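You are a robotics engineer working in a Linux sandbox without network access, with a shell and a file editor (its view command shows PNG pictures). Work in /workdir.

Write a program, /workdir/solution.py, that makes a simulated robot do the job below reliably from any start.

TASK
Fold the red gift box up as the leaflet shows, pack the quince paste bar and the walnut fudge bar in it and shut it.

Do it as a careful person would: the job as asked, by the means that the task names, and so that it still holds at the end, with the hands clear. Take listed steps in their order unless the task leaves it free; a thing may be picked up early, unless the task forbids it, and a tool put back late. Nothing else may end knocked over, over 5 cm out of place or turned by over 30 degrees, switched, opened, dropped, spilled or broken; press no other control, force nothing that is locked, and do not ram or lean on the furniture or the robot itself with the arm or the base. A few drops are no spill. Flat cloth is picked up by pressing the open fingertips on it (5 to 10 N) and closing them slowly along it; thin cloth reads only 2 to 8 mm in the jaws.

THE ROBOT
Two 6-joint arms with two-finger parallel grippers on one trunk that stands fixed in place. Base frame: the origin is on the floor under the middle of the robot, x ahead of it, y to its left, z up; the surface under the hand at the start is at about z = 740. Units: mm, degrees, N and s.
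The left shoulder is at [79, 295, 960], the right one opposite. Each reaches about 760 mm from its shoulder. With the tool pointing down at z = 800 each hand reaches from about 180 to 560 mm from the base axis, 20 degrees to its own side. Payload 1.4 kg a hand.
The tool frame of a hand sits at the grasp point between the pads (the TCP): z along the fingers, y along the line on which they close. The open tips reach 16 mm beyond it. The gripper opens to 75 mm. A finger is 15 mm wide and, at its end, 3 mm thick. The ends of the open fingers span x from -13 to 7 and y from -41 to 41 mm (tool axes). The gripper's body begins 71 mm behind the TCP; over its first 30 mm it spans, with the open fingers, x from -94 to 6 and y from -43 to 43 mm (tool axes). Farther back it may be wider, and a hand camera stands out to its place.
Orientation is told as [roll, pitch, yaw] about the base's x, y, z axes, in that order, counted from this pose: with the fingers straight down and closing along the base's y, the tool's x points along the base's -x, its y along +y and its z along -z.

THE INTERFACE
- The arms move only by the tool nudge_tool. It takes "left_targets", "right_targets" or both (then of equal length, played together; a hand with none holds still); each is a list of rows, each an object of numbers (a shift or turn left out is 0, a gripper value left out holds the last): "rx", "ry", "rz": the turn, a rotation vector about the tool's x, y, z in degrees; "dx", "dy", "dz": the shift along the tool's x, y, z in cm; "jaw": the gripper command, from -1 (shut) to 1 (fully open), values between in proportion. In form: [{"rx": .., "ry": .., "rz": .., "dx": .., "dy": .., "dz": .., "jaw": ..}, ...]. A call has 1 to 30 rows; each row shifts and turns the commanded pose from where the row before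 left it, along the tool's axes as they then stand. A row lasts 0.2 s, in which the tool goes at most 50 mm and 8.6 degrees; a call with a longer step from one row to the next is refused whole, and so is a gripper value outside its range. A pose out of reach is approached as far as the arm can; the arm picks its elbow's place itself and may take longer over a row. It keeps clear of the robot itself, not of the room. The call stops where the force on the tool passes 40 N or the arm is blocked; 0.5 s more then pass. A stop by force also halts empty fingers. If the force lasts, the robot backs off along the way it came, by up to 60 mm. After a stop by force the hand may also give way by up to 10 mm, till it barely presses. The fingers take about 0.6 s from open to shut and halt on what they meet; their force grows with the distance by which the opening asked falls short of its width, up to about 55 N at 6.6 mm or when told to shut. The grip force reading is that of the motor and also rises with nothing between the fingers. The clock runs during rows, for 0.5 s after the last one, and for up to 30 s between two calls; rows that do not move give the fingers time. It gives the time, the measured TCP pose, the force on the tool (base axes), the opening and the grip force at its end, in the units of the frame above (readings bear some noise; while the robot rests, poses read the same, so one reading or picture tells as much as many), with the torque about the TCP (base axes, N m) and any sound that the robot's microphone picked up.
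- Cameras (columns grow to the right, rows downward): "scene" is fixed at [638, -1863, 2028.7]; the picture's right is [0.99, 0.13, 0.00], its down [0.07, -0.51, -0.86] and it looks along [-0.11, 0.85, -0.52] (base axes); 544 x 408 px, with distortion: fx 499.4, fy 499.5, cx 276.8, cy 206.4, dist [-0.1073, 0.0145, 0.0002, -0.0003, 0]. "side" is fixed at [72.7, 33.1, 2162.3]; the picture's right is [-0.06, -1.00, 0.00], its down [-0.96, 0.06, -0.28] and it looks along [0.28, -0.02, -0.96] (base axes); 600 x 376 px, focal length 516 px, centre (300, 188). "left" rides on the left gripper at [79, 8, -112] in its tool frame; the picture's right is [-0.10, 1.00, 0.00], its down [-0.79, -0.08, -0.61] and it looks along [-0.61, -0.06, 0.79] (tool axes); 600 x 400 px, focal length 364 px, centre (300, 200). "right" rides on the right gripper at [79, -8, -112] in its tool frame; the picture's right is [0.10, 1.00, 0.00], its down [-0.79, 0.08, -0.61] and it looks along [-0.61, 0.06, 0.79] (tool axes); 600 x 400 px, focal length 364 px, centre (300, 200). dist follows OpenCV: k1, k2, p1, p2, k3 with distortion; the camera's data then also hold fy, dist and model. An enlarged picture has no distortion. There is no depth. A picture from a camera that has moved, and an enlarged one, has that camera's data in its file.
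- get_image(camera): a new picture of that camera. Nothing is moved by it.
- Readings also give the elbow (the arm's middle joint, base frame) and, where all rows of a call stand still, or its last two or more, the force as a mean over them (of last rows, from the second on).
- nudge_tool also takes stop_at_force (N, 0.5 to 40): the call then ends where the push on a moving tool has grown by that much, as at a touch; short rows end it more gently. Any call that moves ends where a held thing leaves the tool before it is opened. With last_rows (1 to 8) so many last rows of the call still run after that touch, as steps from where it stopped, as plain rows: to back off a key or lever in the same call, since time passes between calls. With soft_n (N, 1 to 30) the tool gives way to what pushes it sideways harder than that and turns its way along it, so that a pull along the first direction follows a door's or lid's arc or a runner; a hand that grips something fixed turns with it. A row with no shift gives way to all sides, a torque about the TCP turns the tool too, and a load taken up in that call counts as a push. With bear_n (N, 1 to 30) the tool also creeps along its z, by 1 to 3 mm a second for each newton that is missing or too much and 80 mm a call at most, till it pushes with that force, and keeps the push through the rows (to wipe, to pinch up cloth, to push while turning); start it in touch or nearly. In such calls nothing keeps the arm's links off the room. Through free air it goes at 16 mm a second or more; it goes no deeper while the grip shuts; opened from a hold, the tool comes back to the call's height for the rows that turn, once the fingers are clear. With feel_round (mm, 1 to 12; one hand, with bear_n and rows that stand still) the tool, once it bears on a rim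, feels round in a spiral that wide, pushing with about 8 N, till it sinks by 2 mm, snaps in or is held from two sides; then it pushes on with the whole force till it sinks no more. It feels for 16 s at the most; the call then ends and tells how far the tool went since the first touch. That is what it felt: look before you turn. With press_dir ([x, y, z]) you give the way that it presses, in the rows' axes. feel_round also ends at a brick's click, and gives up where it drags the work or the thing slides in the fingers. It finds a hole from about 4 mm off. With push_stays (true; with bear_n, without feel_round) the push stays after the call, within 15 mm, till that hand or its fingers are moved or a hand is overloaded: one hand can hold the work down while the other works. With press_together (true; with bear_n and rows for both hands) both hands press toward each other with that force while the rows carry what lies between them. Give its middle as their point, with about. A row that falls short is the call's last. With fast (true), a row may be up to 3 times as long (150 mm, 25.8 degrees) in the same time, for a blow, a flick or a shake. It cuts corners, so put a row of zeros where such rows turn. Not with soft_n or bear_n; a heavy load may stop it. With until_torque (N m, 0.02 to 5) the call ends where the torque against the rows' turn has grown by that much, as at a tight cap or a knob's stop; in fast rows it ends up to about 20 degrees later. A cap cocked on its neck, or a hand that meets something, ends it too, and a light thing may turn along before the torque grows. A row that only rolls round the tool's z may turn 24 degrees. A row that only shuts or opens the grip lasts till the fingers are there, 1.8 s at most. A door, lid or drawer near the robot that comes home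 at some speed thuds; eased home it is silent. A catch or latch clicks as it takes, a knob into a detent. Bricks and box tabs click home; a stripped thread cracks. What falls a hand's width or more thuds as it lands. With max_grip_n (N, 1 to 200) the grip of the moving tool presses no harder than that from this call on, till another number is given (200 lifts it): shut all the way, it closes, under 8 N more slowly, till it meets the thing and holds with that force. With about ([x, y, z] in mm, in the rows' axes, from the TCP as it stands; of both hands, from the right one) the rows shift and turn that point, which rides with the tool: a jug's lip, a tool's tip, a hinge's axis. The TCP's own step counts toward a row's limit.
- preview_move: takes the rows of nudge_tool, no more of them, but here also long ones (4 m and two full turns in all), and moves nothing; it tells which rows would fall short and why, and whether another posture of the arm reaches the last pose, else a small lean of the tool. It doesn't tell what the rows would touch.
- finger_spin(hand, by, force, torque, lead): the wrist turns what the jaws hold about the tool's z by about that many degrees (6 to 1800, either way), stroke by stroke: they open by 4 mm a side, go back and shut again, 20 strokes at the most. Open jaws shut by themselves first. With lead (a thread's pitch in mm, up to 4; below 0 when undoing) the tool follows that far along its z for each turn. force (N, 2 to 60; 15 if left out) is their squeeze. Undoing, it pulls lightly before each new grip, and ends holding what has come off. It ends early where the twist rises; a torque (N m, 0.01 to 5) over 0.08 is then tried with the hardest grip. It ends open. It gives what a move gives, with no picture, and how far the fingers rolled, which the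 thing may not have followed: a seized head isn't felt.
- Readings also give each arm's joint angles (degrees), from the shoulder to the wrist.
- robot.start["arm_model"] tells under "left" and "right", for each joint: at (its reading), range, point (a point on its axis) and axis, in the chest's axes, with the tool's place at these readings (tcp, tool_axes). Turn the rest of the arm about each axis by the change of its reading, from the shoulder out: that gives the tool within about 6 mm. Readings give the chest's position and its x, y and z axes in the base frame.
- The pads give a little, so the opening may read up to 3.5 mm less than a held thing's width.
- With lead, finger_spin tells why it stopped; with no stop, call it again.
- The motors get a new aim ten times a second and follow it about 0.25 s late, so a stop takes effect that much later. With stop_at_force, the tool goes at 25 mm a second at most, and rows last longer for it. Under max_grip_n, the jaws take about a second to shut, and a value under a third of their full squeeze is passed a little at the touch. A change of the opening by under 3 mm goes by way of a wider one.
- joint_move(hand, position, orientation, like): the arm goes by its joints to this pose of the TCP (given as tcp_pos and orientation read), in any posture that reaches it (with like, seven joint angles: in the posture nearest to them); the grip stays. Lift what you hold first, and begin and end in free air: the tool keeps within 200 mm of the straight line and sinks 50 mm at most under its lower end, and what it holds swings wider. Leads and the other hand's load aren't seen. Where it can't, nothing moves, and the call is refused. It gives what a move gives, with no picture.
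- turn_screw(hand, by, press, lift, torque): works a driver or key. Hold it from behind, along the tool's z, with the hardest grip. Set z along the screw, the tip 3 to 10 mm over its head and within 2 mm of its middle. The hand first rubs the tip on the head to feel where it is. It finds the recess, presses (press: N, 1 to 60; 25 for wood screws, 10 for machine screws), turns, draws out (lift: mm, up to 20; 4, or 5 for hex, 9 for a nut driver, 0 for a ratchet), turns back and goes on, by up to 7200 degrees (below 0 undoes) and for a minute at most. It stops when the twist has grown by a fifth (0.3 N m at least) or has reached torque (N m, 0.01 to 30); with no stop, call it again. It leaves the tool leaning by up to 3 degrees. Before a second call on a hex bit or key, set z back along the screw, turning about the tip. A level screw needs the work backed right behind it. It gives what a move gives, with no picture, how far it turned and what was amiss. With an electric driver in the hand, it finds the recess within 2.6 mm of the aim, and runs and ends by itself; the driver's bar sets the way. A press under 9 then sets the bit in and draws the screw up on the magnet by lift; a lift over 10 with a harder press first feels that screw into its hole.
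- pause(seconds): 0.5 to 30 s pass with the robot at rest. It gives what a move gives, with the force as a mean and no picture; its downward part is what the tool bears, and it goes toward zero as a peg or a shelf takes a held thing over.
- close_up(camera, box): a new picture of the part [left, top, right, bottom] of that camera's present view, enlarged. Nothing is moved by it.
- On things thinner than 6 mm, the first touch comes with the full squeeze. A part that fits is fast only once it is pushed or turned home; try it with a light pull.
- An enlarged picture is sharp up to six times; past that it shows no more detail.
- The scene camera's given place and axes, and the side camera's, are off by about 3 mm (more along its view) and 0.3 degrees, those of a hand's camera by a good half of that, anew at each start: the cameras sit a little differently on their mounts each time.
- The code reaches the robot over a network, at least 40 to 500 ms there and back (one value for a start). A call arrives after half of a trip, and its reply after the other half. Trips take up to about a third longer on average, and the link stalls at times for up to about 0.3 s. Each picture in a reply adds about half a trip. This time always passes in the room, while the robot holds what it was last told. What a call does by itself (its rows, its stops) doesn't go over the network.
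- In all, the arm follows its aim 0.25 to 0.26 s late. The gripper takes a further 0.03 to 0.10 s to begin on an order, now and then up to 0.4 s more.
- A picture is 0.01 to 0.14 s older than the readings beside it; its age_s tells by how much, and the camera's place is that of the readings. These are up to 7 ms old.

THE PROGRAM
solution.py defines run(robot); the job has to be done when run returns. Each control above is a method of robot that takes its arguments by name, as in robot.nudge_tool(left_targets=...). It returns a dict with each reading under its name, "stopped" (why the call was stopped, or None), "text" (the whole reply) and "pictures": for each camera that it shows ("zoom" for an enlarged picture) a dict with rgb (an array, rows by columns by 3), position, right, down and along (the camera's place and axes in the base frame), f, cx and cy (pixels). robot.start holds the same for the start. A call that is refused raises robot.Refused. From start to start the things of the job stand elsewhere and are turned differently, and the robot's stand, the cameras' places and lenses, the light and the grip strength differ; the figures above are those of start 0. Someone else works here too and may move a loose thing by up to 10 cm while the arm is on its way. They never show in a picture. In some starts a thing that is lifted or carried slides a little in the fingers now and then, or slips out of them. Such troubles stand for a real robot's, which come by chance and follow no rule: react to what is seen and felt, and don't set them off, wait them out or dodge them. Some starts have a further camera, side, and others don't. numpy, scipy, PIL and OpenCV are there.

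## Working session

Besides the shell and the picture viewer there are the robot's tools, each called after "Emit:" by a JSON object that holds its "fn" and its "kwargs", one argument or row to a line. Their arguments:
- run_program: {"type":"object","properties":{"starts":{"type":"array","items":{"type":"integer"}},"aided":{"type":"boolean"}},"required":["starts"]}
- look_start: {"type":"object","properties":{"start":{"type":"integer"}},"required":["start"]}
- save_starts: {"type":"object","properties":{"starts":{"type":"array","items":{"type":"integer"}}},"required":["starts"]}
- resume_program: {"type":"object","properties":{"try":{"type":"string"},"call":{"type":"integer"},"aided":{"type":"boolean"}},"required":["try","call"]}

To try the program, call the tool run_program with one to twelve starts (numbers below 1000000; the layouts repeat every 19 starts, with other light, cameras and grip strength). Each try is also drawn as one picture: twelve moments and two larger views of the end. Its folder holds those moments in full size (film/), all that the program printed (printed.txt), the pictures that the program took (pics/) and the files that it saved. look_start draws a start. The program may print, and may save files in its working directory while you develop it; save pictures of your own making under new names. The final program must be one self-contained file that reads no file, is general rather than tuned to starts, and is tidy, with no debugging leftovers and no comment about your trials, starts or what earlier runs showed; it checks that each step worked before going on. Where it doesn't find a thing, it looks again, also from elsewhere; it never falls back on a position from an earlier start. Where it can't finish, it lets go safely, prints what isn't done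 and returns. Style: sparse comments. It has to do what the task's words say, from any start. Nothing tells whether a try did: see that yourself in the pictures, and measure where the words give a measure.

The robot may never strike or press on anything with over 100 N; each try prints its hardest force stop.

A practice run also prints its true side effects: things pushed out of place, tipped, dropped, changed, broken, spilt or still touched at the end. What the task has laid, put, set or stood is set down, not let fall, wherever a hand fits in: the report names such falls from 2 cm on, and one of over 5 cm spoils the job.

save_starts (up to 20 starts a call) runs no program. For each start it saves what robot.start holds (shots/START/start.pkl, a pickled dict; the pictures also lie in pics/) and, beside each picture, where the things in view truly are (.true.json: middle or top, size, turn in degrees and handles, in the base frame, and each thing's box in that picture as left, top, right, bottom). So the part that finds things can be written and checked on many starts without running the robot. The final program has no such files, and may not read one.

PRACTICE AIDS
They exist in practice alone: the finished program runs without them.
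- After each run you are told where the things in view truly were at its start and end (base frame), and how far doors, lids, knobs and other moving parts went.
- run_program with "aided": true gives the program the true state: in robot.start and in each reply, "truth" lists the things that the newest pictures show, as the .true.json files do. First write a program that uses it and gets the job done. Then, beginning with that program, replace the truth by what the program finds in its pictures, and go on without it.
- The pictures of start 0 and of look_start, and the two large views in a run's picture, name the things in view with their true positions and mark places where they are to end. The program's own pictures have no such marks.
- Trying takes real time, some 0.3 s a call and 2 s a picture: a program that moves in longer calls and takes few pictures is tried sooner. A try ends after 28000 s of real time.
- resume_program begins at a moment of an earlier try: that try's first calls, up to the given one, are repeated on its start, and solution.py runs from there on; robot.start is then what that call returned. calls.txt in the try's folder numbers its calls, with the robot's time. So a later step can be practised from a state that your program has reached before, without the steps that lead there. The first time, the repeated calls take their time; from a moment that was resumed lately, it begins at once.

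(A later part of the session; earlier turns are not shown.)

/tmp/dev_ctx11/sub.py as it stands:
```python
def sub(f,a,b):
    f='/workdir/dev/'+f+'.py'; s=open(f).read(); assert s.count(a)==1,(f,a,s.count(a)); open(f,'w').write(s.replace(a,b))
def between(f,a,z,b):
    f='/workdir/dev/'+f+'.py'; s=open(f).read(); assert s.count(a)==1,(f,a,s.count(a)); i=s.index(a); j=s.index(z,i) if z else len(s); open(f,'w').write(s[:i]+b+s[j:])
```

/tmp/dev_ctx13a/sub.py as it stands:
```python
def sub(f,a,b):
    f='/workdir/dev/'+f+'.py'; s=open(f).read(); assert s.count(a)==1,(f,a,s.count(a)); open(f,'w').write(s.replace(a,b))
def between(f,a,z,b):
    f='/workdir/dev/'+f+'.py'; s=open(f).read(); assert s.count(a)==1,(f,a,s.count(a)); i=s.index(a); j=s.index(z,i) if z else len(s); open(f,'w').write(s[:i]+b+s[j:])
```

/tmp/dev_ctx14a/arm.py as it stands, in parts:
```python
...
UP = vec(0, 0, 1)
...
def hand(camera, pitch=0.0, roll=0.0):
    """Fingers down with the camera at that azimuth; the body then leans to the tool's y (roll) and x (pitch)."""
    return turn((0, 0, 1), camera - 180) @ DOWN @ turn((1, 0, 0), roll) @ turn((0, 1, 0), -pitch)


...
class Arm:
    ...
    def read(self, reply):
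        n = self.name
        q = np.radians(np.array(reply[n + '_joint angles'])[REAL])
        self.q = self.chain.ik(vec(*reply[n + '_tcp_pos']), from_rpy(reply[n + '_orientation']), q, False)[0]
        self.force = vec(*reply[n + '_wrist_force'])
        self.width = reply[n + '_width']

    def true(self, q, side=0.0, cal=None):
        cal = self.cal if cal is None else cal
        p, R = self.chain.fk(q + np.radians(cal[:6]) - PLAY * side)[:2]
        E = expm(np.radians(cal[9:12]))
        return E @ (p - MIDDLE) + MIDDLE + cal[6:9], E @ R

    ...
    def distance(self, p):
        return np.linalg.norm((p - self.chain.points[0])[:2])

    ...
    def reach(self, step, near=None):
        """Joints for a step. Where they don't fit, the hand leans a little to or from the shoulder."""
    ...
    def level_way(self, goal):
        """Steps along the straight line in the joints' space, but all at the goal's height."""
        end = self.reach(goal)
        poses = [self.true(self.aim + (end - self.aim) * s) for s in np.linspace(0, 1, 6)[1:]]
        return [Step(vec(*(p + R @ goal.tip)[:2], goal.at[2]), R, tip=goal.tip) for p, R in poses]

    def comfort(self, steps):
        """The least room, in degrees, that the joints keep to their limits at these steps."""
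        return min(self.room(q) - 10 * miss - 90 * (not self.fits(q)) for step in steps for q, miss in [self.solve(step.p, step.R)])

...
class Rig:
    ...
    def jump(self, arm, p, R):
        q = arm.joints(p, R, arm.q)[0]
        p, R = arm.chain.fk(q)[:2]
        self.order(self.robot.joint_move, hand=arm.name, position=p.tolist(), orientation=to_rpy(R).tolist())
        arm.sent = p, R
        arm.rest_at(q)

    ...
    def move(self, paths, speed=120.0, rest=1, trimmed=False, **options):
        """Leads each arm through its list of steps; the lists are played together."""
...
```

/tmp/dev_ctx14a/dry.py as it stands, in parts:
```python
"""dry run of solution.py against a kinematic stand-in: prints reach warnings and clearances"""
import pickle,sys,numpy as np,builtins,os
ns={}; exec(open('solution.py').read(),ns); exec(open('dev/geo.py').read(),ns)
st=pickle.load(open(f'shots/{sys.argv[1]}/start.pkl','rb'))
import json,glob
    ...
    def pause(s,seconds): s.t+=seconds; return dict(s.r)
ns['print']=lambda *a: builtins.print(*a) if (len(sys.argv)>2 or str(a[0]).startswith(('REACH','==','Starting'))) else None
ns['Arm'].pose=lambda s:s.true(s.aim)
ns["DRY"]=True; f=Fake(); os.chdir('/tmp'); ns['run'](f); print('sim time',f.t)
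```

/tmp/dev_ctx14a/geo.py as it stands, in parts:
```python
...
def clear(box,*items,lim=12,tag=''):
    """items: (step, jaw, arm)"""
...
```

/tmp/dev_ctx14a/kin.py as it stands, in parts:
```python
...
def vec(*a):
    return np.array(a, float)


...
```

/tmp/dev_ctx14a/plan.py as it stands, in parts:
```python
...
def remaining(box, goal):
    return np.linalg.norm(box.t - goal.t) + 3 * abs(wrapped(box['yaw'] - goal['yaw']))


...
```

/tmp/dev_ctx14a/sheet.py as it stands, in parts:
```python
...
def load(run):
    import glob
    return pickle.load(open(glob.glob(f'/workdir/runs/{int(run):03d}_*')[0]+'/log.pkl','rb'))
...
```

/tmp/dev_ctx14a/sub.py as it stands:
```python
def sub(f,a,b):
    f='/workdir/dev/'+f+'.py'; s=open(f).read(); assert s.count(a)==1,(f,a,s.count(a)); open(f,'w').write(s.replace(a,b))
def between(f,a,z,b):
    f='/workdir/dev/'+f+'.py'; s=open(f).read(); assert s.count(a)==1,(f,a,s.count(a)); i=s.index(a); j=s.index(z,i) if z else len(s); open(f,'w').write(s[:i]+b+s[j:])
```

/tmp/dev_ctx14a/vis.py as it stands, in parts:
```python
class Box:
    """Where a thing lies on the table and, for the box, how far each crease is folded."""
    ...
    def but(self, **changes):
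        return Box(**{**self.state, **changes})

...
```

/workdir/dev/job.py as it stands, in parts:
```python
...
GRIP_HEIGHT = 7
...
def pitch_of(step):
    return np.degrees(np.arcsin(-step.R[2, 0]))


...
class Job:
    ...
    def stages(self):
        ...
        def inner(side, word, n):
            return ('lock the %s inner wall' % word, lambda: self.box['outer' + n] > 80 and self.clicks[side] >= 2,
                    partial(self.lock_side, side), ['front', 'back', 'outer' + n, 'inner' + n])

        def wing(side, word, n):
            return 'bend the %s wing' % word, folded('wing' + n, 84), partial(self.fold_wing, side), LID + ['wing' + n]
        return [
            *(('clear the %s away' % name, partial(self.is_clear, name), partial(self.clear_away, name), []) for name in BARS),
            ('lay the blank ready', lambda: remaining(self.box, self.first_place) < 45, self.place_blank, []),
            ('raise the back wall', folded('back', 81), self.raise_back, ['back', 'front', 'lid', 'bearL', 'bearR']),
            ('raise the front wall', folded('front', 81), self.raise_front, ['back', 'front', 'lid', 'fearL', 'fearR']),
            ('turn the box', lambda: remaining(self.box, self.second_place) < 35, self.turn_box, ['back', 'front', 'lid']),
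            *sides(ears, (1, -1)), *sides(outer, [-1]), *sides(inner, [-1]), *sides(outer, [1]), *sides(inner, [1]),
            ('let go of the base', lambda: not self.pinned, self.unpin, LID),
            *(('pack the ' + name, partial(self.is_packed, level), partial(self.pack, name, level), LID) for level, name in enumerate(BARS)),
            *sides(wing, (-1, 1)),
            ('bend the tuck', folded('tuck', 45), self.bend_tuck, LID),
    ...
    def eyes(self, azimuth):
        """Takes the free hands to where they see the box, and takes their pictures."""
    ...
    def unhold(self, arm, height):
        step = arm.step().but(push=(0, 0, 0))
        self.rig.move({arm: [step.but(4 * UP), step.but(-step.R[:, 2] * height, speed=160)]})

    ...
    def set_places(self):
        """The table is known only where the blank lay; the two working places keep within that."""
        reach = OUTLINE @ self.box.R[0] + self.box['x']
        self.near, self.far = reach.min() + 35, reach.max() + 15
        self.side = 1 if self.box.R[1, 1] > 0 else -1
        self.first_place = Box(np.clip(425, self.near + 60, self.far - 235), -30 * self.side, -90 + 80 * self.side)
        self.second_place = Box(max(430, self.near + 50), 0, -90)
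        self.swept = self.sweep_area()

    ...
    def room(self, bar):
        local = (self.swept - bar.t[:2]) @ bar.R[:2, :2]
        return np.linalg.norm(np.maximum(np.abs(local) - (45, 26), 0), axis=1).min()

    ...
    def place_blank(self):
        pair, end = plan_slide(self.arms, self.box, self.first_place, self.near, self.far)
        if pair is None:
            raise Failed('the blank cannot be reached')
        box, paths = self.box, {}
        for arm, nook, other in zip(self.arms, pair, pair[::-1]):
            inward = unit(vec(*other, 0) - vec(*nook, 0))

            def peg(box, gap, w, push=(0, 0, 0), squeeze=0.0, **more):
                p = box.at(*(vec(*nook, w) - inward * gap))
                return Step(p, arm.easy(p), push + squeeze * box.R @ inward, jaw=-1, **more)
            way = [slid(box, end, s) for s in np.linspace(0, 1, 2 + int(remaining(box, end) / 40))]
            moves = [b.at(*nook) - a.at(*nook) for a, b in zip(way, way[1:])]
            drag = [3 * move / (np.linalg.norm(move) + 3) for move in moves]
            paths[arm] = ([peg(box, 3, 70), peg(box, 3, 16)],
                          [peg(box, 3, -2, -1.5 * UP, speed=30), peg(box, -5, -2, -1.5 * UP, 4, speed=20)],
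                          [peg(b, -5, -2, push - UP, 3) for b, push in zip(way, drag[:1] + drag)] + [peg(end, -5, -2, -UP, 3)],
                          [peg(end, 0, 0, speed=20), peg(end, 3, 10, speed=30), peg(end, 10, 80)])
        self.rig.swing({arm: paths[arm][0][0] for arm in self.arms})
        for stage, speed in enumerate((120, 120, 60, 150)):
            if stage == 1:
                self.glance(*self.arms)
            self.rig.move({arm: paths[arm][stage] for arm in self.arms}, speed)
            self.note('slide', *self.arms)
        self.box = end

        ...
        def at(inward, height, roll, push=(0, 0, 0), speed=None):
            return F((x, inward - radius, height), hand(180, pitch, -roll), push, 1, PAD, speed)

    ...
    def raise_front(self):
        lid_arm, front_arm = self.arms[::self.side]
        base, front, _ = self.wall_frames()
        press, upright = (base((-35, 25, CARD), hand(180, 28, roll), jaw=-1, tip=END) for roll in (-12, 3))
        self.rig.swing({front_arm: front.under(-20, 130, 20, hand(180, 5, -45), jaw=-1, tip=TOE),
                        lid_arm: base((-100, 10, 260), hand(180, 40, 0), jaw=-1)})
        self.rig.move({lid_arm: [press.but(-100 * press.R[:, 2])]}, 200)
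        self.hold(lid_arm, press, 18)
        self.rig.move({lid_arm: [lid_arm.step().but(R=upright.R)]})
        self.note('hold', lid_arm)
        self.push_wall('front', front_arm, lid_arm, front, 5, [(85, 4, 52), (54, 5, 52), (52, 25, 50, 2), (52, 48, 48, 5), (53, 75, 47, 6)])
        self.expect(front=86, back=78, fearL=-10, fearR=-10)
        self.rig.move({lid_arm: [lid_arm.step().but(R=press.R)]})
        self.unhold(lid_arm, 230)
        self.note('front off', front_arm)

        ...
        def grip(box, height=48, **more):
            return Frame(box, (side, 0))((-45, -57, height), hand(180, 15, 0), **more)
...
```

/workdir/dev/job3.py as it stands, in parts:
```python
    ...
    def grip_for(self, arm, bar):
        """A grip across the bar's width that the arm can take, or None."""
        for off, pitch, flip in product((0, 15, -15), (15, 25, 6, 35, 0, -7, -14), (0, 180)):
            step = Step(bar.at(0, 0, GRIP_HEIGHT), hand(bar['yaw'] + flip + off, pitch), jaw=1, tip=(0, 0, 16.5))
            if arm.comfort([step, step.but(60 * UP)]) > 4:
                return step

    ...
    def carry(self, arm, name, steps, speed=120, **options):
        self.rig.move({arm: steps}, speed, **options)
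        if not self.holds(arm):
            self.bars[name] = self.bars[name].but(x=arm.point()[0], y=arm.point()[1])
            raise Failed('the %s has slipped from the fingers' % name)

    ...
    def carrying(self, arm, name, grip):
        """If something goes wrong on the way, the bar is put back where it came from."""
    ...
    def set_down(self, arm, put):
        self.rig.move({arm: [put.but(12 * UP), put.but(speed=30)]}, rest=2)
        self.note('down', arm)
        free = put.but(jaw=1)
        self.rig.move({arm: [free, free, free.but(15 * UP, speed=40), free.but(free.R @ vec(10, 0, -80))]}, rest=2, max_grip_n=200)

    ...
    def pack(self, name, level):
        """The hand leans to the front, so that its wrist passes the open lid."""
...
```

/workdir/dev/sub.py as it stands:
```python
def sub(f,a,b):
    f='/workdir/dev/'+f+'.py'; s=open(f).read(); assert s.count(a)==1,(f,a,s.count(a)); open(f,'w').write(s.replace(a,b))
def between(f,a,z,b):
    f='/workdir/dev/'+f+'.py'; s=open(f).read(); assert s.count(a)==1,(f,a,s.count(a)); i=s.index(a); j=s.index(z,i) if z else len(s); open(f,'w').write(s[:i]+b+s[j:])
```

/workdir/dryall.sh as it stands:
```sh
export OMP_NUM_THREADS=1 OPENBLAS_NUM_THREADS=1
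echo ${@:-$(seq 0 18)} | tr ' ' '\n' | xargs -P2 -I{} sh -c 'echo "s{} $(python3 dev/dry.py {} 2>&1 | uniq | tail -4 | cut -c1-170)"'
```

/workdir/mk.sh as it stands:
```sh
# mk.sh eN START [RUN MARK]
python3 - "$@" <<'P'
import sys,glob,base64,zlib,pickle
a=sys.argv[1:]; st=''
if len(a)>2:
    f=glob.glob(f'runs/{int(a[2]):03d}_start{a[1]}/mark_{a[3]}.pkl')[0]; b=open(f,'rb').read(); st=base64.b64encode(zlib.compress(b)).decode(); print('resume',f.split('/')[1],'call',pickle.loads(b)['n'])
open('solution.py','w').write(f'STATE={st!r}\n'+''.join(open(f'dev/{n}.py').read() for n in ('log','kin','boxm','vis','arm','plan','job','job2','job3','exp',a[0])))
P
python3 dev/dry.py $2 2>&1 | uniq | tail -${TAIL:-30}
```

```bash
cd /workdir; python3 - <<'P'
import sys; sys.path.insert(0,'/workdir/dev')
from sub import *
sub('job',"drag = [3 * move / (np.linalg.norm(move) + 3) for move in moves]","drag = [4.5 * move / (np.linalg.norm(move) + 3) for move in moves]")
sub('job',"[peg(box, 3, -2, -1.5 * UP, speed=30), peg(box, -5, -2, -1.5 * UP, 4, speed=20)],","[peg(box, 3, -2, down, speed=30), peg(box, -5, -2, down, 4.5, speed=20)],")
sub('job',"[peg(b, -5, -2, push - UP, 3) for b, push in zip(way, drag[:1] + drag)] + [peg(end, -5, -2, -UP, 3)],","[peg(b, -5, -2, push + down, 2.5) for b, push in zip(way, drag[:1] + drag)] + [peg(end, -5, -2, down, 2.5)],")
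sub('job',"box, paths = self.box, {}","box, paths, down = self.box, {}, -3 * UP")
P
cat > dev/fake.py <<'P'
"""harness: job on the kinematic stand-in, without running anything"""
import sys,os,builtins
src=open('/workdir/dev/dry.py').read()
src=src[:src.index('ns["DRY"]=True')].replace("sys.argv[1]","START").replace("len(sys.argv)>2 or ","")
def make(start):
    g=dict(START=start); os.chdir('/workdir'); exec(src,g); ns=g['ns']; ns['DRY']=True; os.chdir('/tmp')
    out=[]; ns['print']=lambda *a: out.append(' '.join(map(str,a))) if str(a[0]).startswith(('==','Starting')) else None
    class B:
        @staticmethod
        def print(*a): out.append(' '.join(map(str,a)))
    g['builtins']=B
    def job():
        J=ns['X'](ns['Logged'](g['Fake']())); J.box=J.real
        for a in J.arms: J.rig.jump(a,ns['vec'](330,a.sign*300,930),ns['DOWN'])
        return J
    return ns,job,out
P
cat > dev/t53.py <<'P'
import sys; sys.path.insert(0,'/workdir/dev')
from fake import *
from itertools import product
ns,job,out=make(0); side=int(sys.argv[1])
for x,dy,dyaw in product((375,390,405,440,465),(-30,0,30),(-10,0,10)):
    if abs(dy)+3*abs(dyaw)>45: continue
    J=job(); J.side=side; J.box=ns['Box'](x,-30*side+dy,-90+80*side+dyaw); J.eyes(120); out.clear(); r=[]
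    for f in J.raise_back,J.raise_front:
        try: f(); J.eyes(120); r.append('ok')
        except ns['Failed'] as e: r.append(str(e)); break
    print(side,x,dy,dyaw,r,len([o for o in out if 'lean' in o]),[o[:50] for o in out if 'CLOSE' in o],flush=True)
P
sh mk.sh e30 0 >/dev/null; export OMP_NUM_THREADS=1 OPENBLAS_NUM_THREADS=1; time (python3 dev/t53.py 1 >/tmp/a.txt & python3 dev/t53.py -1 > /tmp/b.txt; wait); cat /tmp/a.txt /tmp/b.txt
```

```text
Traceback (most recent call last):
  File "/workdir/dev/t53.py", line 7, in <module>
    J=job(); J.side=side; J.box=ns['Box'](x,-30*side+dy,-90+80*side+dyaw); J.eyes(120); out.clear(); r=[]
                                                                           ~~~~~~^^^^^
  File "<string>", line 1866, in eyes
AttributeError: 'X' object has no attribute 'names'
Traceback (most recent call last):
  File "/workdir/dev/t53.py", line 7, in <module>
    J=job(); J.side=side; J.box=ns['Box'](x,-30*side+dy,-90+80*side+dyaw); J.eyes(120); out.clear(); r=[]
                                                                           ~~~~~~^^^^^
  File "<string>", line 1866, in eyes
AttributeError: 'X' object has no attribute 'names'

real	0m1.883s
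user	0m3.056s
sys	0m0.370s
```

```bash
cd /workdir; sed -i 's/J.box=J.real$/J.box=J.real; J.names=[]/' dev/fake.py; export OMP_NUM_THREADS=1 OPENBLAS_NUM_THREADS=1; time (python3 dev/t53.py 1 >/tmp/a.txt & python3 dev/t53.py -1 > /tmp/b.txt; wait); cat /tmp/a.txt /tmp/b.txt | cut -c1-220
```

```text
1 375 -30 0 ['ok', 'the left hand cannot reach [295. -39. 829.] miss 0 q [ 64.  24. 111.  23. 121.  48.] low 126'] 0 []
1 375 0 -10 ['the right hand cannot reach [ 302. -114.  804.] miss 0 q [  5.  35. 164. -72.  40.  50.] low 61'] 1 []
1 375 0 0 ['ok', 'the left hand cannot reach [295.  -9. 829.] miss 0 q [ 62.  19. 118.  19. 121.  46.] low 125'] 0 []
1 375 0 10 ['ok', 'the left hand cannot reach [293. -23. 829.] miss 0 q [ 63.  23. 110.  29. 122.  59.] low 130'] 0 []
1 375 30 0 ['ok', 'the left hand cannot reach [295.  21. 829.] miss 0 q [ 60.  14. 125.  16. 121.  43.] low 124'] 0 []
1 390 -30 0 ['ok', 'the left hand cannot reach [310. -39. 829.] miss 0 q [ 62.  25. 109.  22. 121.  46.] low 126'] 0 []
1 390 0 -10 ['ok', 'ok'] 2 []
1 390 0 0 ['ok', 'the left hand cannot reach [310.  -9. 829.] miss 0 q [ 60.  20. 117.  19. 121.  44.] low 125'] 0 []
1 390 0 10 ['ok', 'the left hand cannot reach [308. -23. 829.] miss 0 q [ 61.  25. 108.  28. 122.  56.] low 129'] 0 []
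1 390 30 0 ['ok', 'the left hand cannot reach [310.  21. 829.] miss 0 q [ 58.  15. 124.  15. 120.  41.] low 123'] 0 []
1 405 -30 0 ['ok', 'ok'] 1 []
1 405 0 -10 ['ok', 'ok'] 0 []
1 405 0 0 ['ok', 'ok'] 1 []
1 405 0 10 ['ok', 'ok'] 2 []
1 405 30 0 ['ok', 'ok'] 1 []
1 440 -30 0 ['ok', 'ok'] 0 []
1 440 0 -10 ['ok', 'ok'] 0 []
1 440 0 0 ['ok', 'ok'] 0 []
1 440 0 10 ['ok', 'ok'] 0 []
1 440 30 0 ['ok', 'ok'] 0 []
1 465 -30 0 ['ok', 'ok'] 0 []
1 465 0 -10 ['ok', 'ok'] 0 []
1 465 0 0 ['ok', 'ok'] 0 []
1 465 0 10 ['ok', 'ok'] 0 []
1 465 30 0 ['ok', 'ok'] 0 []
-1 375 -30 0 ['ok', 'the right hand cannot reach [295. -21. 829.] miss 0 q [ 60.  14. 125.  16. 121.  43.] low 124'] 0 []
-1 375 0 -10 ['ok', 'the right hand cannot reach [293.  23. 829.] miss 0 q [ 63.  23. 110.  29. 122.  59.] low 130'] 0 []
-1 375 0 0 ['ok', 'the right hand cannot reach [295.   9. 829.] miss 0 q [ 62.  19. 118.  19. 121.  46.] low 125'] 0 []
-1 375 0 10 ['the left hand cannot reach [302. 114. 804.] miss 0 q [  5.  35. 164. -72.  40.  50.] low 61'] 1 []
-1 375 30 0 ['ok', 'the right hand cannot reach [295.  39. 829.] miss 0 q [ 64.  24. 111.  23. 121.  48.] low 126'] 0 []
-1 390 -30 0 ['ok', 'the right hand cannot reach [310. -21. 829.] miss 0 q [ 58.  15. 124.  15. 120.  41.] low 123'] 0 []
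-1 390 0 -10 ['ok', 'the right hand cannot reach [308.  23. 829.] miss 0 q [ 61.  25. 108.  28. 122.  56.] low 129'] 0 []
-1 390 0 0 ['ok', 'the right hand cannot reach [310.   9. 829.] miss 0 q [ 60.  20. 117.  19. 121.  44.] low 125'] 0 []
-1 390 0 10 ['ok', 'ok'] 2 []
-1 390 30 0 ['ok', 'the right hand cannot reach [310.  39. 829.] miss 0 q [ 62.  25. 109.  22. 121.  46.] low 126'] 0 []
-1 405 -30 0 ['ok', 'ok'] 1 []
-1 405 0 -10 ['ok', 'ok'] 2 []
-1 405 0 0 ['ok', 'ok'] 1 []
-1 405 0 10 ['ok', 'ok'] 0 []
-1 405 30 0 ['ok', 'ok'] 1 []
-1 440 -30 0 ['ok', 'ok'] 0 []
-1 440 0 -10 ['ok', 'ok'] 0 []
-1 440 0 0 ['ok', 'ok'] 0 []
-1 440 0 10 ['ok', 'ok'] 0 []
-1 440 30 0 ['ok', 'ok'] 0 []
-1 465 -30 0 ['ok', 'ok'] 0 []
-1 465 0 -10 ['ok', 'ok'] 0 []
-1 465 0 0 ['ok', 'ok'] 0 []
-1 465 0 10 ['ok', 'ok'] 0 []
-1 465 30 0 ['ok', 'ok'] 0 []
real	2m25.909s
user	4m39.939s
sys	0m3.428s
```

```bash
cd /workdir; cat > dev/t54.py <<'P'
import sys,json,glob; sys.path.insert(0,'/workdir/dev')
from fake import *
import numpy as np
for s in range(19):
    T={}
    for f in glob.glob(f'/workdir/shots/{s}/pics/*.true.json'):
        for t in json.load(open(f))['things']: T[t['name']]=t
    if s==0: print([ (k,v) for k,v in T.items() if 'leaf' in k]); ns,job,out=make(0)
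    b=T['red gift box']; B=ns['Box'](*b['centre'][:2],b['yaw']); P=ns['OUTLINE']@B.R.T+B.t
    print(s,'x %.0f..%.0f'%(P[:,0].min(),P[:,0].max()),[(k,v['centre'],v.get('yaw'),v.get('size')) for k,v in T.items() if 'gift box' not in k and 'bar' not in k or 'leaf' in k])
P
python3 dev/t54.py | cut -c1-400
```

```text
[]
0 x 209..661 []
1 x 341..748 []
2 x 275..721 []
3 x 295..715 []
4 x 223..652 []
5 x 259..689 []
6 x 290..717 []
7 x 243..676 []
8 x 225..656 []
9 x 209..640 []
10 x 299..730 []
11 x 264..691 []
12 x 315..729 []
13 x 249..677 []
14 x 325..756 []
15 x 273..703 []
16 x 236..650 []
17 x 276..710 []
18 x 194..625 []
```

View /workdir/shots/18/pics/000_scene.png

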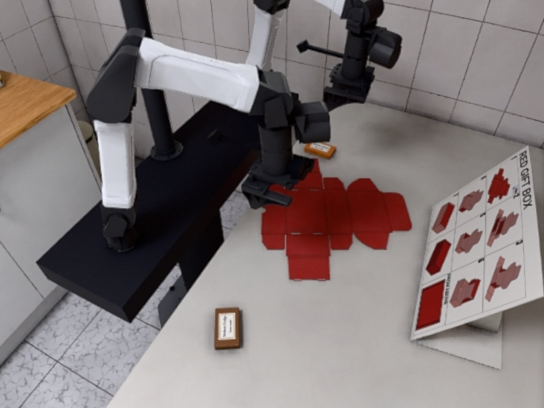

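```bash
cd /workdir; ls shots/18/pics runs/084_start37 runs/084_start37/film | head -60; python3 -c "
import cv2,glob,numpy as np
ims=[]
for s in (18,9,16,4,8,0):
    f=glob.glob(f'shots/{s}/pics/000_side.png') or glob.glob(f'shots/{s+19}/pics/000_side.png')
    if f: ims.append(cv2.imread(f[0])); print(s,f)
while len(ims)%2: ims.append(ims[-1]*0)
cv2.imwrite('/tmp/v.png',np.vstack([np.hstack(ims[i:i+2]) for i in range(0,len(ims),2)]))"
```

```text
runs/084_start37:
calls.txt
film
film.png
log.pkl
mark_clear_quince_paste_bar_away.pkl
mark_clear_walnut_fudge_bar_away.pkl
mark_lay_blank_ready.pkl
mark_raise_back_wall.pkl
mark_raise_front_wall.pkl
pics
printed.txt
seen.pkl
solution.py

runs/084_start37/film:
00_0s.png
01_32s.png
02_50s.png
03_78s.png
04_105s.png
05_128s.png
06_164s.png
07_193s.png
08_244s.png
09_317s.png
10_397s.png
11_474s.png

shots/18/pics:
000_left.json
000_left.png
000_left.true.json
000_right.json
000_right.png
000_right.true.json
000_scene.json
000_scene.png
000_scene.true.json
000_side.json
000_side.png
000_side.true.json
18 ['shots/18/pics/000_side.png']
9 ['shots/9/pics/000_side.png']
16 ['shots/16/pics/000_side.png']
4 ['shots/4/pics/000_side.png']
8 ['shots/8/pics/000_side.png']
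0 ['shots/0/pics/000_side.png']
```

View /tmp/v.png

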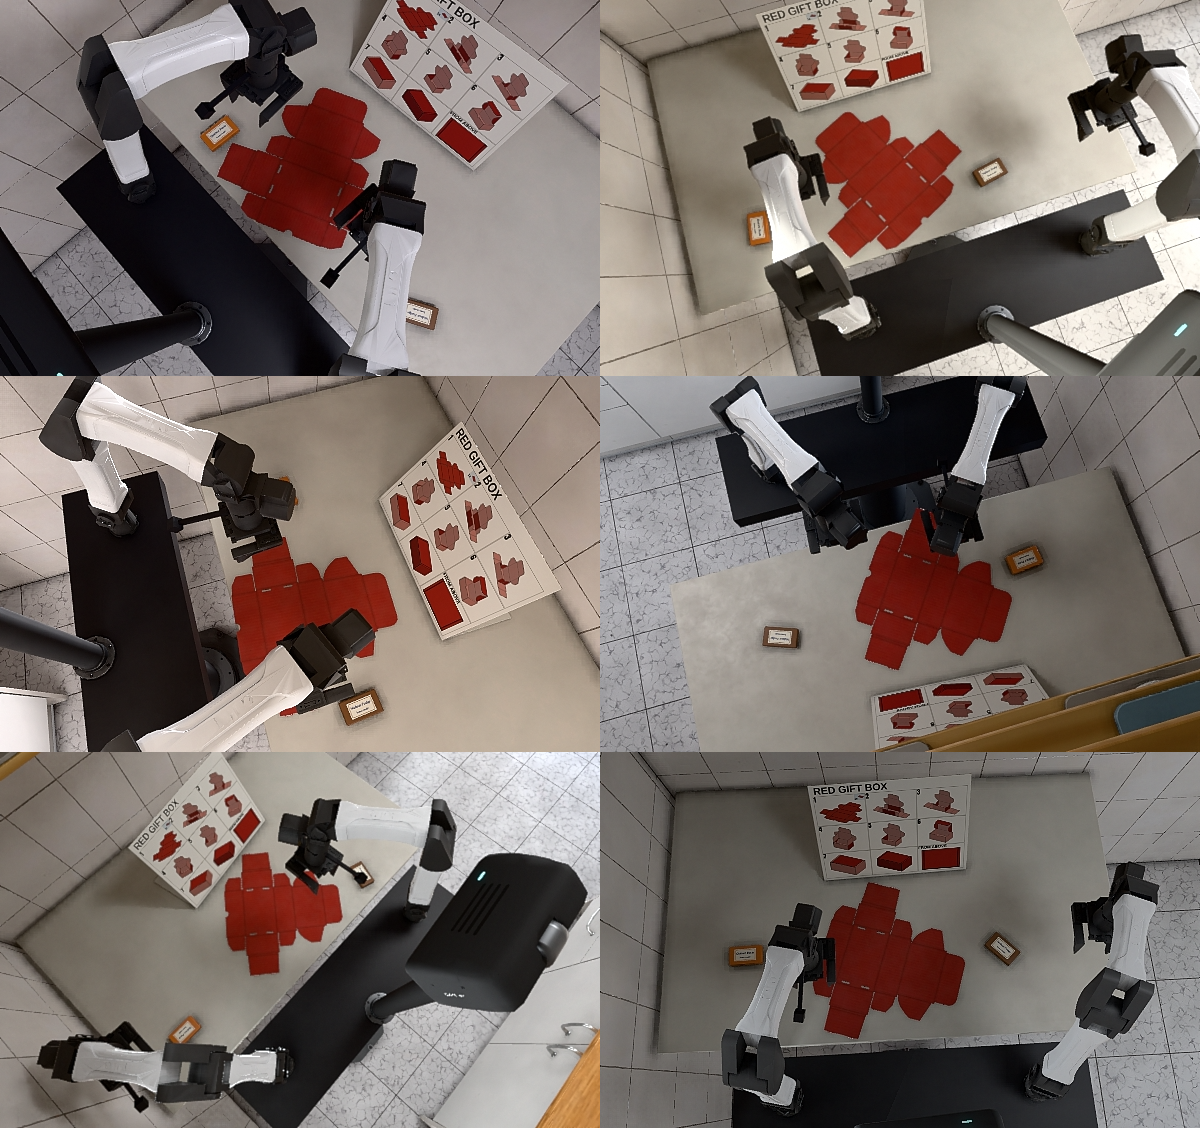

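```bash
cd /workdir; python3 - <<'P'
import sys; sys.path.insert(0,'/workdir/dev')
from sub import *
sub('job',"self.near, self.far = reach.min() + 35, reach.max() + 15","self.near, self.far = reach.min() + 35, max(reach.max() + 15, 642)")
sub('job',"""            ('lay the blank ready', lambda: remaining(self.box, self.first_place) < 45, self.place_blank, []),""",
"""            ('lay the blank ready', lambda: remaining(self.box, self.first_place) < 45 and self.box['x'] > 388, self.place_blank, []),""")
sub('job',"""        self.rig.move({lid_arm: [press.but(-100 * press.R[:, 2])]}, 200)
""","""        above = press.but(base.R @ vec(-22, -18, 88))
        self.rig.move({lid_arm: [above]}, 200)
""")
sub('job',"""        self.unhold(lid_arm, 230)
""","""        self.rig.move({lid_arm: [press.but(4 * UP), above.but(speed=160), press.but(-230 * press.R[:, 2], speed=160)]})
""")
P
sed -i 's/product((375,390,405,440,465)/product((380,390,430)/' dev/t53.py
sh mk.sh e30 0 >/dev/null; export OMP_NUM_THREADS=1 OPENBLAS_NUM_THREADS=1; time (HIT=1 python3 dev/t53.py 1 >/tmp/a.txt & python3 dev/t53.py -1 > /tmp/b.txt; wait); cat /tmp/a.txt /tmp/b.txt | cut -c1-220
```

```text
1 380 -30 0 ['ok', 'ok'] 0 []
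1 380 0 -10 ['ok', 'ok'] 2 []
1 380 0 0 ['ok', 'ok'] 0 []
1 380 0 10 ['ok', 'ok'] 2 []
1 380 30 0 ['ok', 'ok'] 0 []
1 390 -30 0 ['ok', 'ok'] 0 []
1 390 0 -10 ['ok', 'ok'] 0 []
1 390 0 0 ['ok', 'ok'] 0 []
1 390 0 10 ['ok', 'ok'] 0 []
1 390 30 0 ['ok', 'ok'] 0 []
1 430 -30 0 ['ok', 'ok'] 0 []
1 430 0 -10 ['ok', 'ok'] 0 []
1 430 0 0 ['ok', 'ok'] 0 []
1 430 0 10 ['ok', 'ok'] 0 []
1 430 30 0 ['ok', 'ok'] 0 []
-1 380 -30 0 ['ok', 'ok'] 0 []
-1 380 0 -10 ['ok', 'ok'] 2 []
-1 380 0 0 ['ok', 'ok'] 0 []
-1 380 0 10 ['ok', 'ok'] 2 []
-1 380 30 0 ['ok', 'ok'] 0 []
-1 390 -30 0 ['ok', 'ok'] 0 []
-1 390 0 -10 ['ok', 'ok'] 0 []
-1 390 0 0 ['ok', 'ok'] 0 []
-1 390 0 10 ['ok', 'ok'] 0 []
-1 390 30 0 ['ok', 'ok'] 0 []
-1 430 -30 0 ['ok', 'ok'] 0 []
-1 430 0 -10 ['ok', 'ok'] 0 []
-1 430 0 0 ['ok', 'ok'] 0 []
-1 430 0 10 ['ok', 'ok'] 0 []
-1 430 30 0 ['ok', 'ok'] 0 []
real	1m37.780s
user	3m5.584s
sys	0m2.517s
```

```bash
cd /workdir; python3 - <<'P'
import sys; sys.path.insert(0,'/workdir/dev')
from sub import *
between('job',"        spot = max(spots, key=lambda spot: min(self.room(spot), 50)","        self.bars[name] = spot\n","""        spots.sort(key=lambda spot: 0.05 * np.linalg.norm(spot.t - self.bars[name].t) - min(self.room(spot), 50))
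        with self.carrying(arm, name, grip):
            for spot in spots:
                put = grip.but(at=spot.at(0, 0, GRIP_HEIGHT), R=hand(spot['yaw'] + 180, pitch_of(grip)))
                if arm.comfort([put, put.but(60 * UP)]) > 4:
                    break
            self.carry(arm, name, [grip.but(32 * UP, speed=80)])
            self.carry(arm, name, arm.level_way(put.but(32 * UP)))
            self.set_down(arm, put)
""")
P
cat > dev/t55.py <<'P'
import sys; sys.path.insert(0,'/workdir/dev')
from fake import *
from itertools import product
import numpy as np
ns,job,out=make(0); part=int(sys.argv[1]); Box=ns['Box']
F=dict(front=90,back=88,fearL=90,fearR=90,bearL=90,bearR=90,outerL=90,outerR=90,topL=80,topR=80,innerL=100,innerR=100,lid=-4)
rng=np.random.default_rng(part)
for k in range(int(sys.argv[2])):
    while 1:
        x,y,yaw=rng.uniform(250,680),rng.uniform(170,600),rng.uniform(0,180)
        if np.hypot(x-79,y-295)<600: break
    J=job(); J.set_places(); J.box=Box(430,0,-90,**F); J.eyes(120); out.clear(); r=[]; n=ns['BARS'][0]
    J.bars={n:Box(x,y,yaw),ns['BARS'][1]:Box(400,-400,0)}
    g=J.grip_for(J.L,J.bars[n])
    try: J.pack(n,0); J.eyes(120); r.append('ok')
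    except ns['Failed'] as e: r.append(str(e))
    print('%.0f %.0f %.0f'%(x,y,yaw),'d %.0f'%J.L.distance(Box(x,y,0).t),g and round(ns['pitch_of'](g)),r,len([o for o in out if 'lean' in o]),[o[:50] for o in out if 'CLOSE' in o],flush=True)
P
sh mk.sh e30 0 >/dev/null; export OMP_NUM_THREADS=1 OPENBLAS_NUM_THREADS=1; time (python3 dev/t55.py 1 60 >/tmp/a.txt & python3 dev/t55.py 2 60 > /tmp/b.txt; wait); cat /tmp/a.txt /tmp/b.txt | sort -k5 -n | cut -c1-200
```

```text
253 283 76 d 193 15 ['ok'] 0 []
256 298 2 d 196 -14 ['ok'] 4 []
271 338 66 d 215 15 ['ok'] 3 []
281 281 137 d 222 15 ['ok'] 1 []
287 280 112 d 228 15 ['ok'] 0 []
267 397 83 d 229 15 ['ok'] 0 []
297 257 51 d 241 15 ['ok'] 0 []
293 364 88 d 242 15 ['ok'] 0 []
261 460 165 d 256 -14 ['ok'] 4 []
316 338 102 d 259 15 ['ok'] 0 []
293 187 126 d 260 15 ['ok'] 0 []
277 446 153 d 261 0 ['ok'] 0 []
290 428 131 d 263 15 ['ok'] 0 []
321 331 57 d 263 15 ['ok'] 0 []
298 179 150 d 268 15 ['ok'] 1 []
324 248 109 d 269 15 ['ok'] 0 []
331 339 42 d 274 15 ['ok'] 0 []
296 442 68 d 275 15 ['ok'] 0 []
329 366 120 d 278 15 ['ok'] 0 []
337 283 135 d 278 15 ['ok'] 0 []
338 281 84 d 279 15 ['ok'] 0 []
262 494 97 d 280 15 ['ok'] 0 []
340 359 54 d 287 15 ['ok'] 0 []
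332 205 154 d 289 15 ['ok'] 0 []
331 194 49 d 291 15 ['ok'] 0 []
334 198 149 d 293 15 ['ok'] 0 []
362 298 147 d 303 15 ['ok'] 0 []
369 239 175 d 315 15 ['ok'] 0 []
343 445 145 d 318 15 ['ok'] 0 []
371 379 177 d 321 15 ['ok'] 0 []
251 560 121 d 323 15 ['ok'] 0 []
385 305 104 d 325 15 ['ok'] 0 []
383 340 169 d 326 15 ['ok'] 0 []
368 173 116 d 333 15 ['ok'] 0 []
314 522 123 d 337 15 ['ok'] 0 []
396 395 39 d 349 15 ['ok'] 0 []
397 404 35 d 353 15 ['ok'] 0 []
407 363 66 d 353 15 ['ok'] 0 []
356 500 38 d 357 15 ['ok'] 0 []
273 590 111 d 360 15 ['ok'] 0 []
416 362 145 d 361 15 ['ok'] 0 []
418 251 62 d 362 15 ['ok'] 0 []
414 387 3 d 365 15 ['ok'] 0 []
432 297 117 d 372 15 ['ok'] 0 []
337 550 122 d 373 15 ['ok'] 0 []
405 446 69 d 374 15 ['ok'] 0 []
405 470 16 d 385 15 ['ok'] 0 []
392 509 55 d 392 15 ['ok'] 0 []
445 228 73 d 392 15 ['ok'] 0 []
460 262 24 d 402 15 ['ok'] 0 []
431 456 82 d 403 15 ['ok'] 0 []
337 595 136 d 404 15 ['ok'] 0 []
436 458 76 d 408 15 ['ok'] 0 []
452 423 113 d 411 15 ['ok'] 0 []
377 569 141 d 416 15 ['ok'] 0 []
469 390 136 d 419 15 ['ok'] 0 []
472 220 112 d 420 15 ['ok'] 0 []
387 567 85 d 422 15 ['ok'] 0 []
486 294 19 d 426 15 ['ok'] 0 []
472 425 155 d 431 15 ['ok'] 0 []
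475 173 27 d 434 15 ['ok'] 0 []
505 282 151 d 446 15 ['ok'] 0 []
514 293 164 d 454 15 ['ok'] 0 []
438 554 110 d 456 15 ['ok'] 0 []
416 589 107 d 458 15 ['ok'] 0 []
468 508 53 d 458 15 ['ok'] 0 []
446 556 150 d 464 15 ['ok'] 0 []
425 589 109 d 465 15 ['ok'] 0 []
517 387 169 d 465 15 ['ok'] 0 []
491 477 35 d 466 15 ['ok'] 0 []
492 501 12 d 477 15 ['ok'] 0 []
470 553 140 d 482 15 ['ok'] 0 []
533 412 27 d 486 15 ['ok'] 0 []
519 468 94 d 489 15 ['ok'] 0 []
541 382 164 d 489 15 ['ok'] 0 []
547 247 71 d 490 15 ['ok'] 0 []
547 385 14 d 494 15 ['ok'] 0 []
462 588 51 d 495 15 ['ok'] 0 []
470 579 26 d 496 15 ['ok'] 0 []
548 216 19 d 496 15 ['ok'] 0 []
550 225 68 d 496 15 ['ok'] 0 []
468 585 41 d 498 15 ['ok'] 0 []
546 409 8 d 498 15 ['ok'] 0 []
502 531 131 d 499 15 ['ok'] 0 []
572 360 38 d 515 15 ['ok'] 0 []
579 345 35 d 521 15 ['ok'] 0 []
562 451 78 d 524 15 ['ok'] 0 []
573 417 111 d 526 25 ['ok'] 1 []
581 396 27 d 530 15 ['ok'] 0 []
588 252 144 d 531 15 ['ok'] 0 []
576 427 165 d 532 15 ['ok'] 0 []
584 434 165 d 541 15 ['ok'] 0 []
522 586 123 d 544 35 ['ok'] 0 []
602 221 174 d 548 25 ['ok'] 0 []
606 346 99 d 548 35 ['ok'] 0 []
548 553 43 d 550 25 ['ok'] 0 []
560 529 51 d 550 25 ['ok'] 0 []
606 217 10 d 552 25 ['ok'] 0 []
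607 384 125 d 553 35 ['ok'] 0 []
612 338 175 d 553 25 ['ok'] 0 []
604 405 143 d 555 25 ['ok'] 0 []
607 197 149 d 557 25 ['ok'] 0 []
614 224 132 d 560 25 ['ok'] 0 []
567 549 20 d 565 25 ['ok'] 0 []
615 447 73 d 575 35 ['ok'] 0 []
635 352 106 d 577 None ['ok'] 0 []
623 442 146 d 581 35 ['ok'] 0 []
639 177 55 d 592 None ['ok'] 0 []
656 275 115 d 597 35 ['ok'] 0 []
658 304 76 d 598 None ['ok'] 0 []
606 551 119 d 601 None ['ok'] 0 []
659 236 93 d 603 None ['ok'] 0 []
665 343 53 d 607 35 ['ok'] 0 []
664 235 87 d 608 None ['ok'] 0 []
668 285 47 d 609 35 ['ok'] 0 []
620 547 85 d 613 None ['ok'] 0 []
664 196 38 d 613 35 ['ok'] 1 []
666 189 159 d 616 35 ['ok'] 0 []
672 362 57 d 616 None ['ok'] 0 []
678 275 46 d 619 None ['ok'] 0 []
real	5m42.611s
user	9m18.639s
sys	0m6.301s
```

```bash
cd /workdir; sh mk.sh e30 18 | tail -3; sh dryall.sh 9 16 4 13
```

```text
== lean left 2 [ 295.  170. 1005.]
== lean right 2 [ 295. -170. 1005.]
sim time 648.7000000000039
s9 == lean right 2 [ 295. -330. 1005.]
== lean left 2 [ 295.  170. 1005.]
== lean right 2 [ 295. -170. 1005.]
sim time 650.3000000000043
s16 == lean right 2 [ 295. -330. 1005.]
== lean left 2 [ 295.  170. 1005.]
== lean right 2 [ 295. -170. 1005.]
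sim time 673.1000000000083
s4 == lean right 2 [ 295. -330. 1005.]
== lean left 2 [ 295.  170. 1005.]
== lean right 2 [ 295. -170. 1005.]
sim time 644.3000000000033
s13 == lean right 2 [ 295. -330. 1005.]
== lean left 2 [ 295.  170. 1005.]
== lean right 2 [ 295. -170. 1005.]
sim time 650.8000000000043
```

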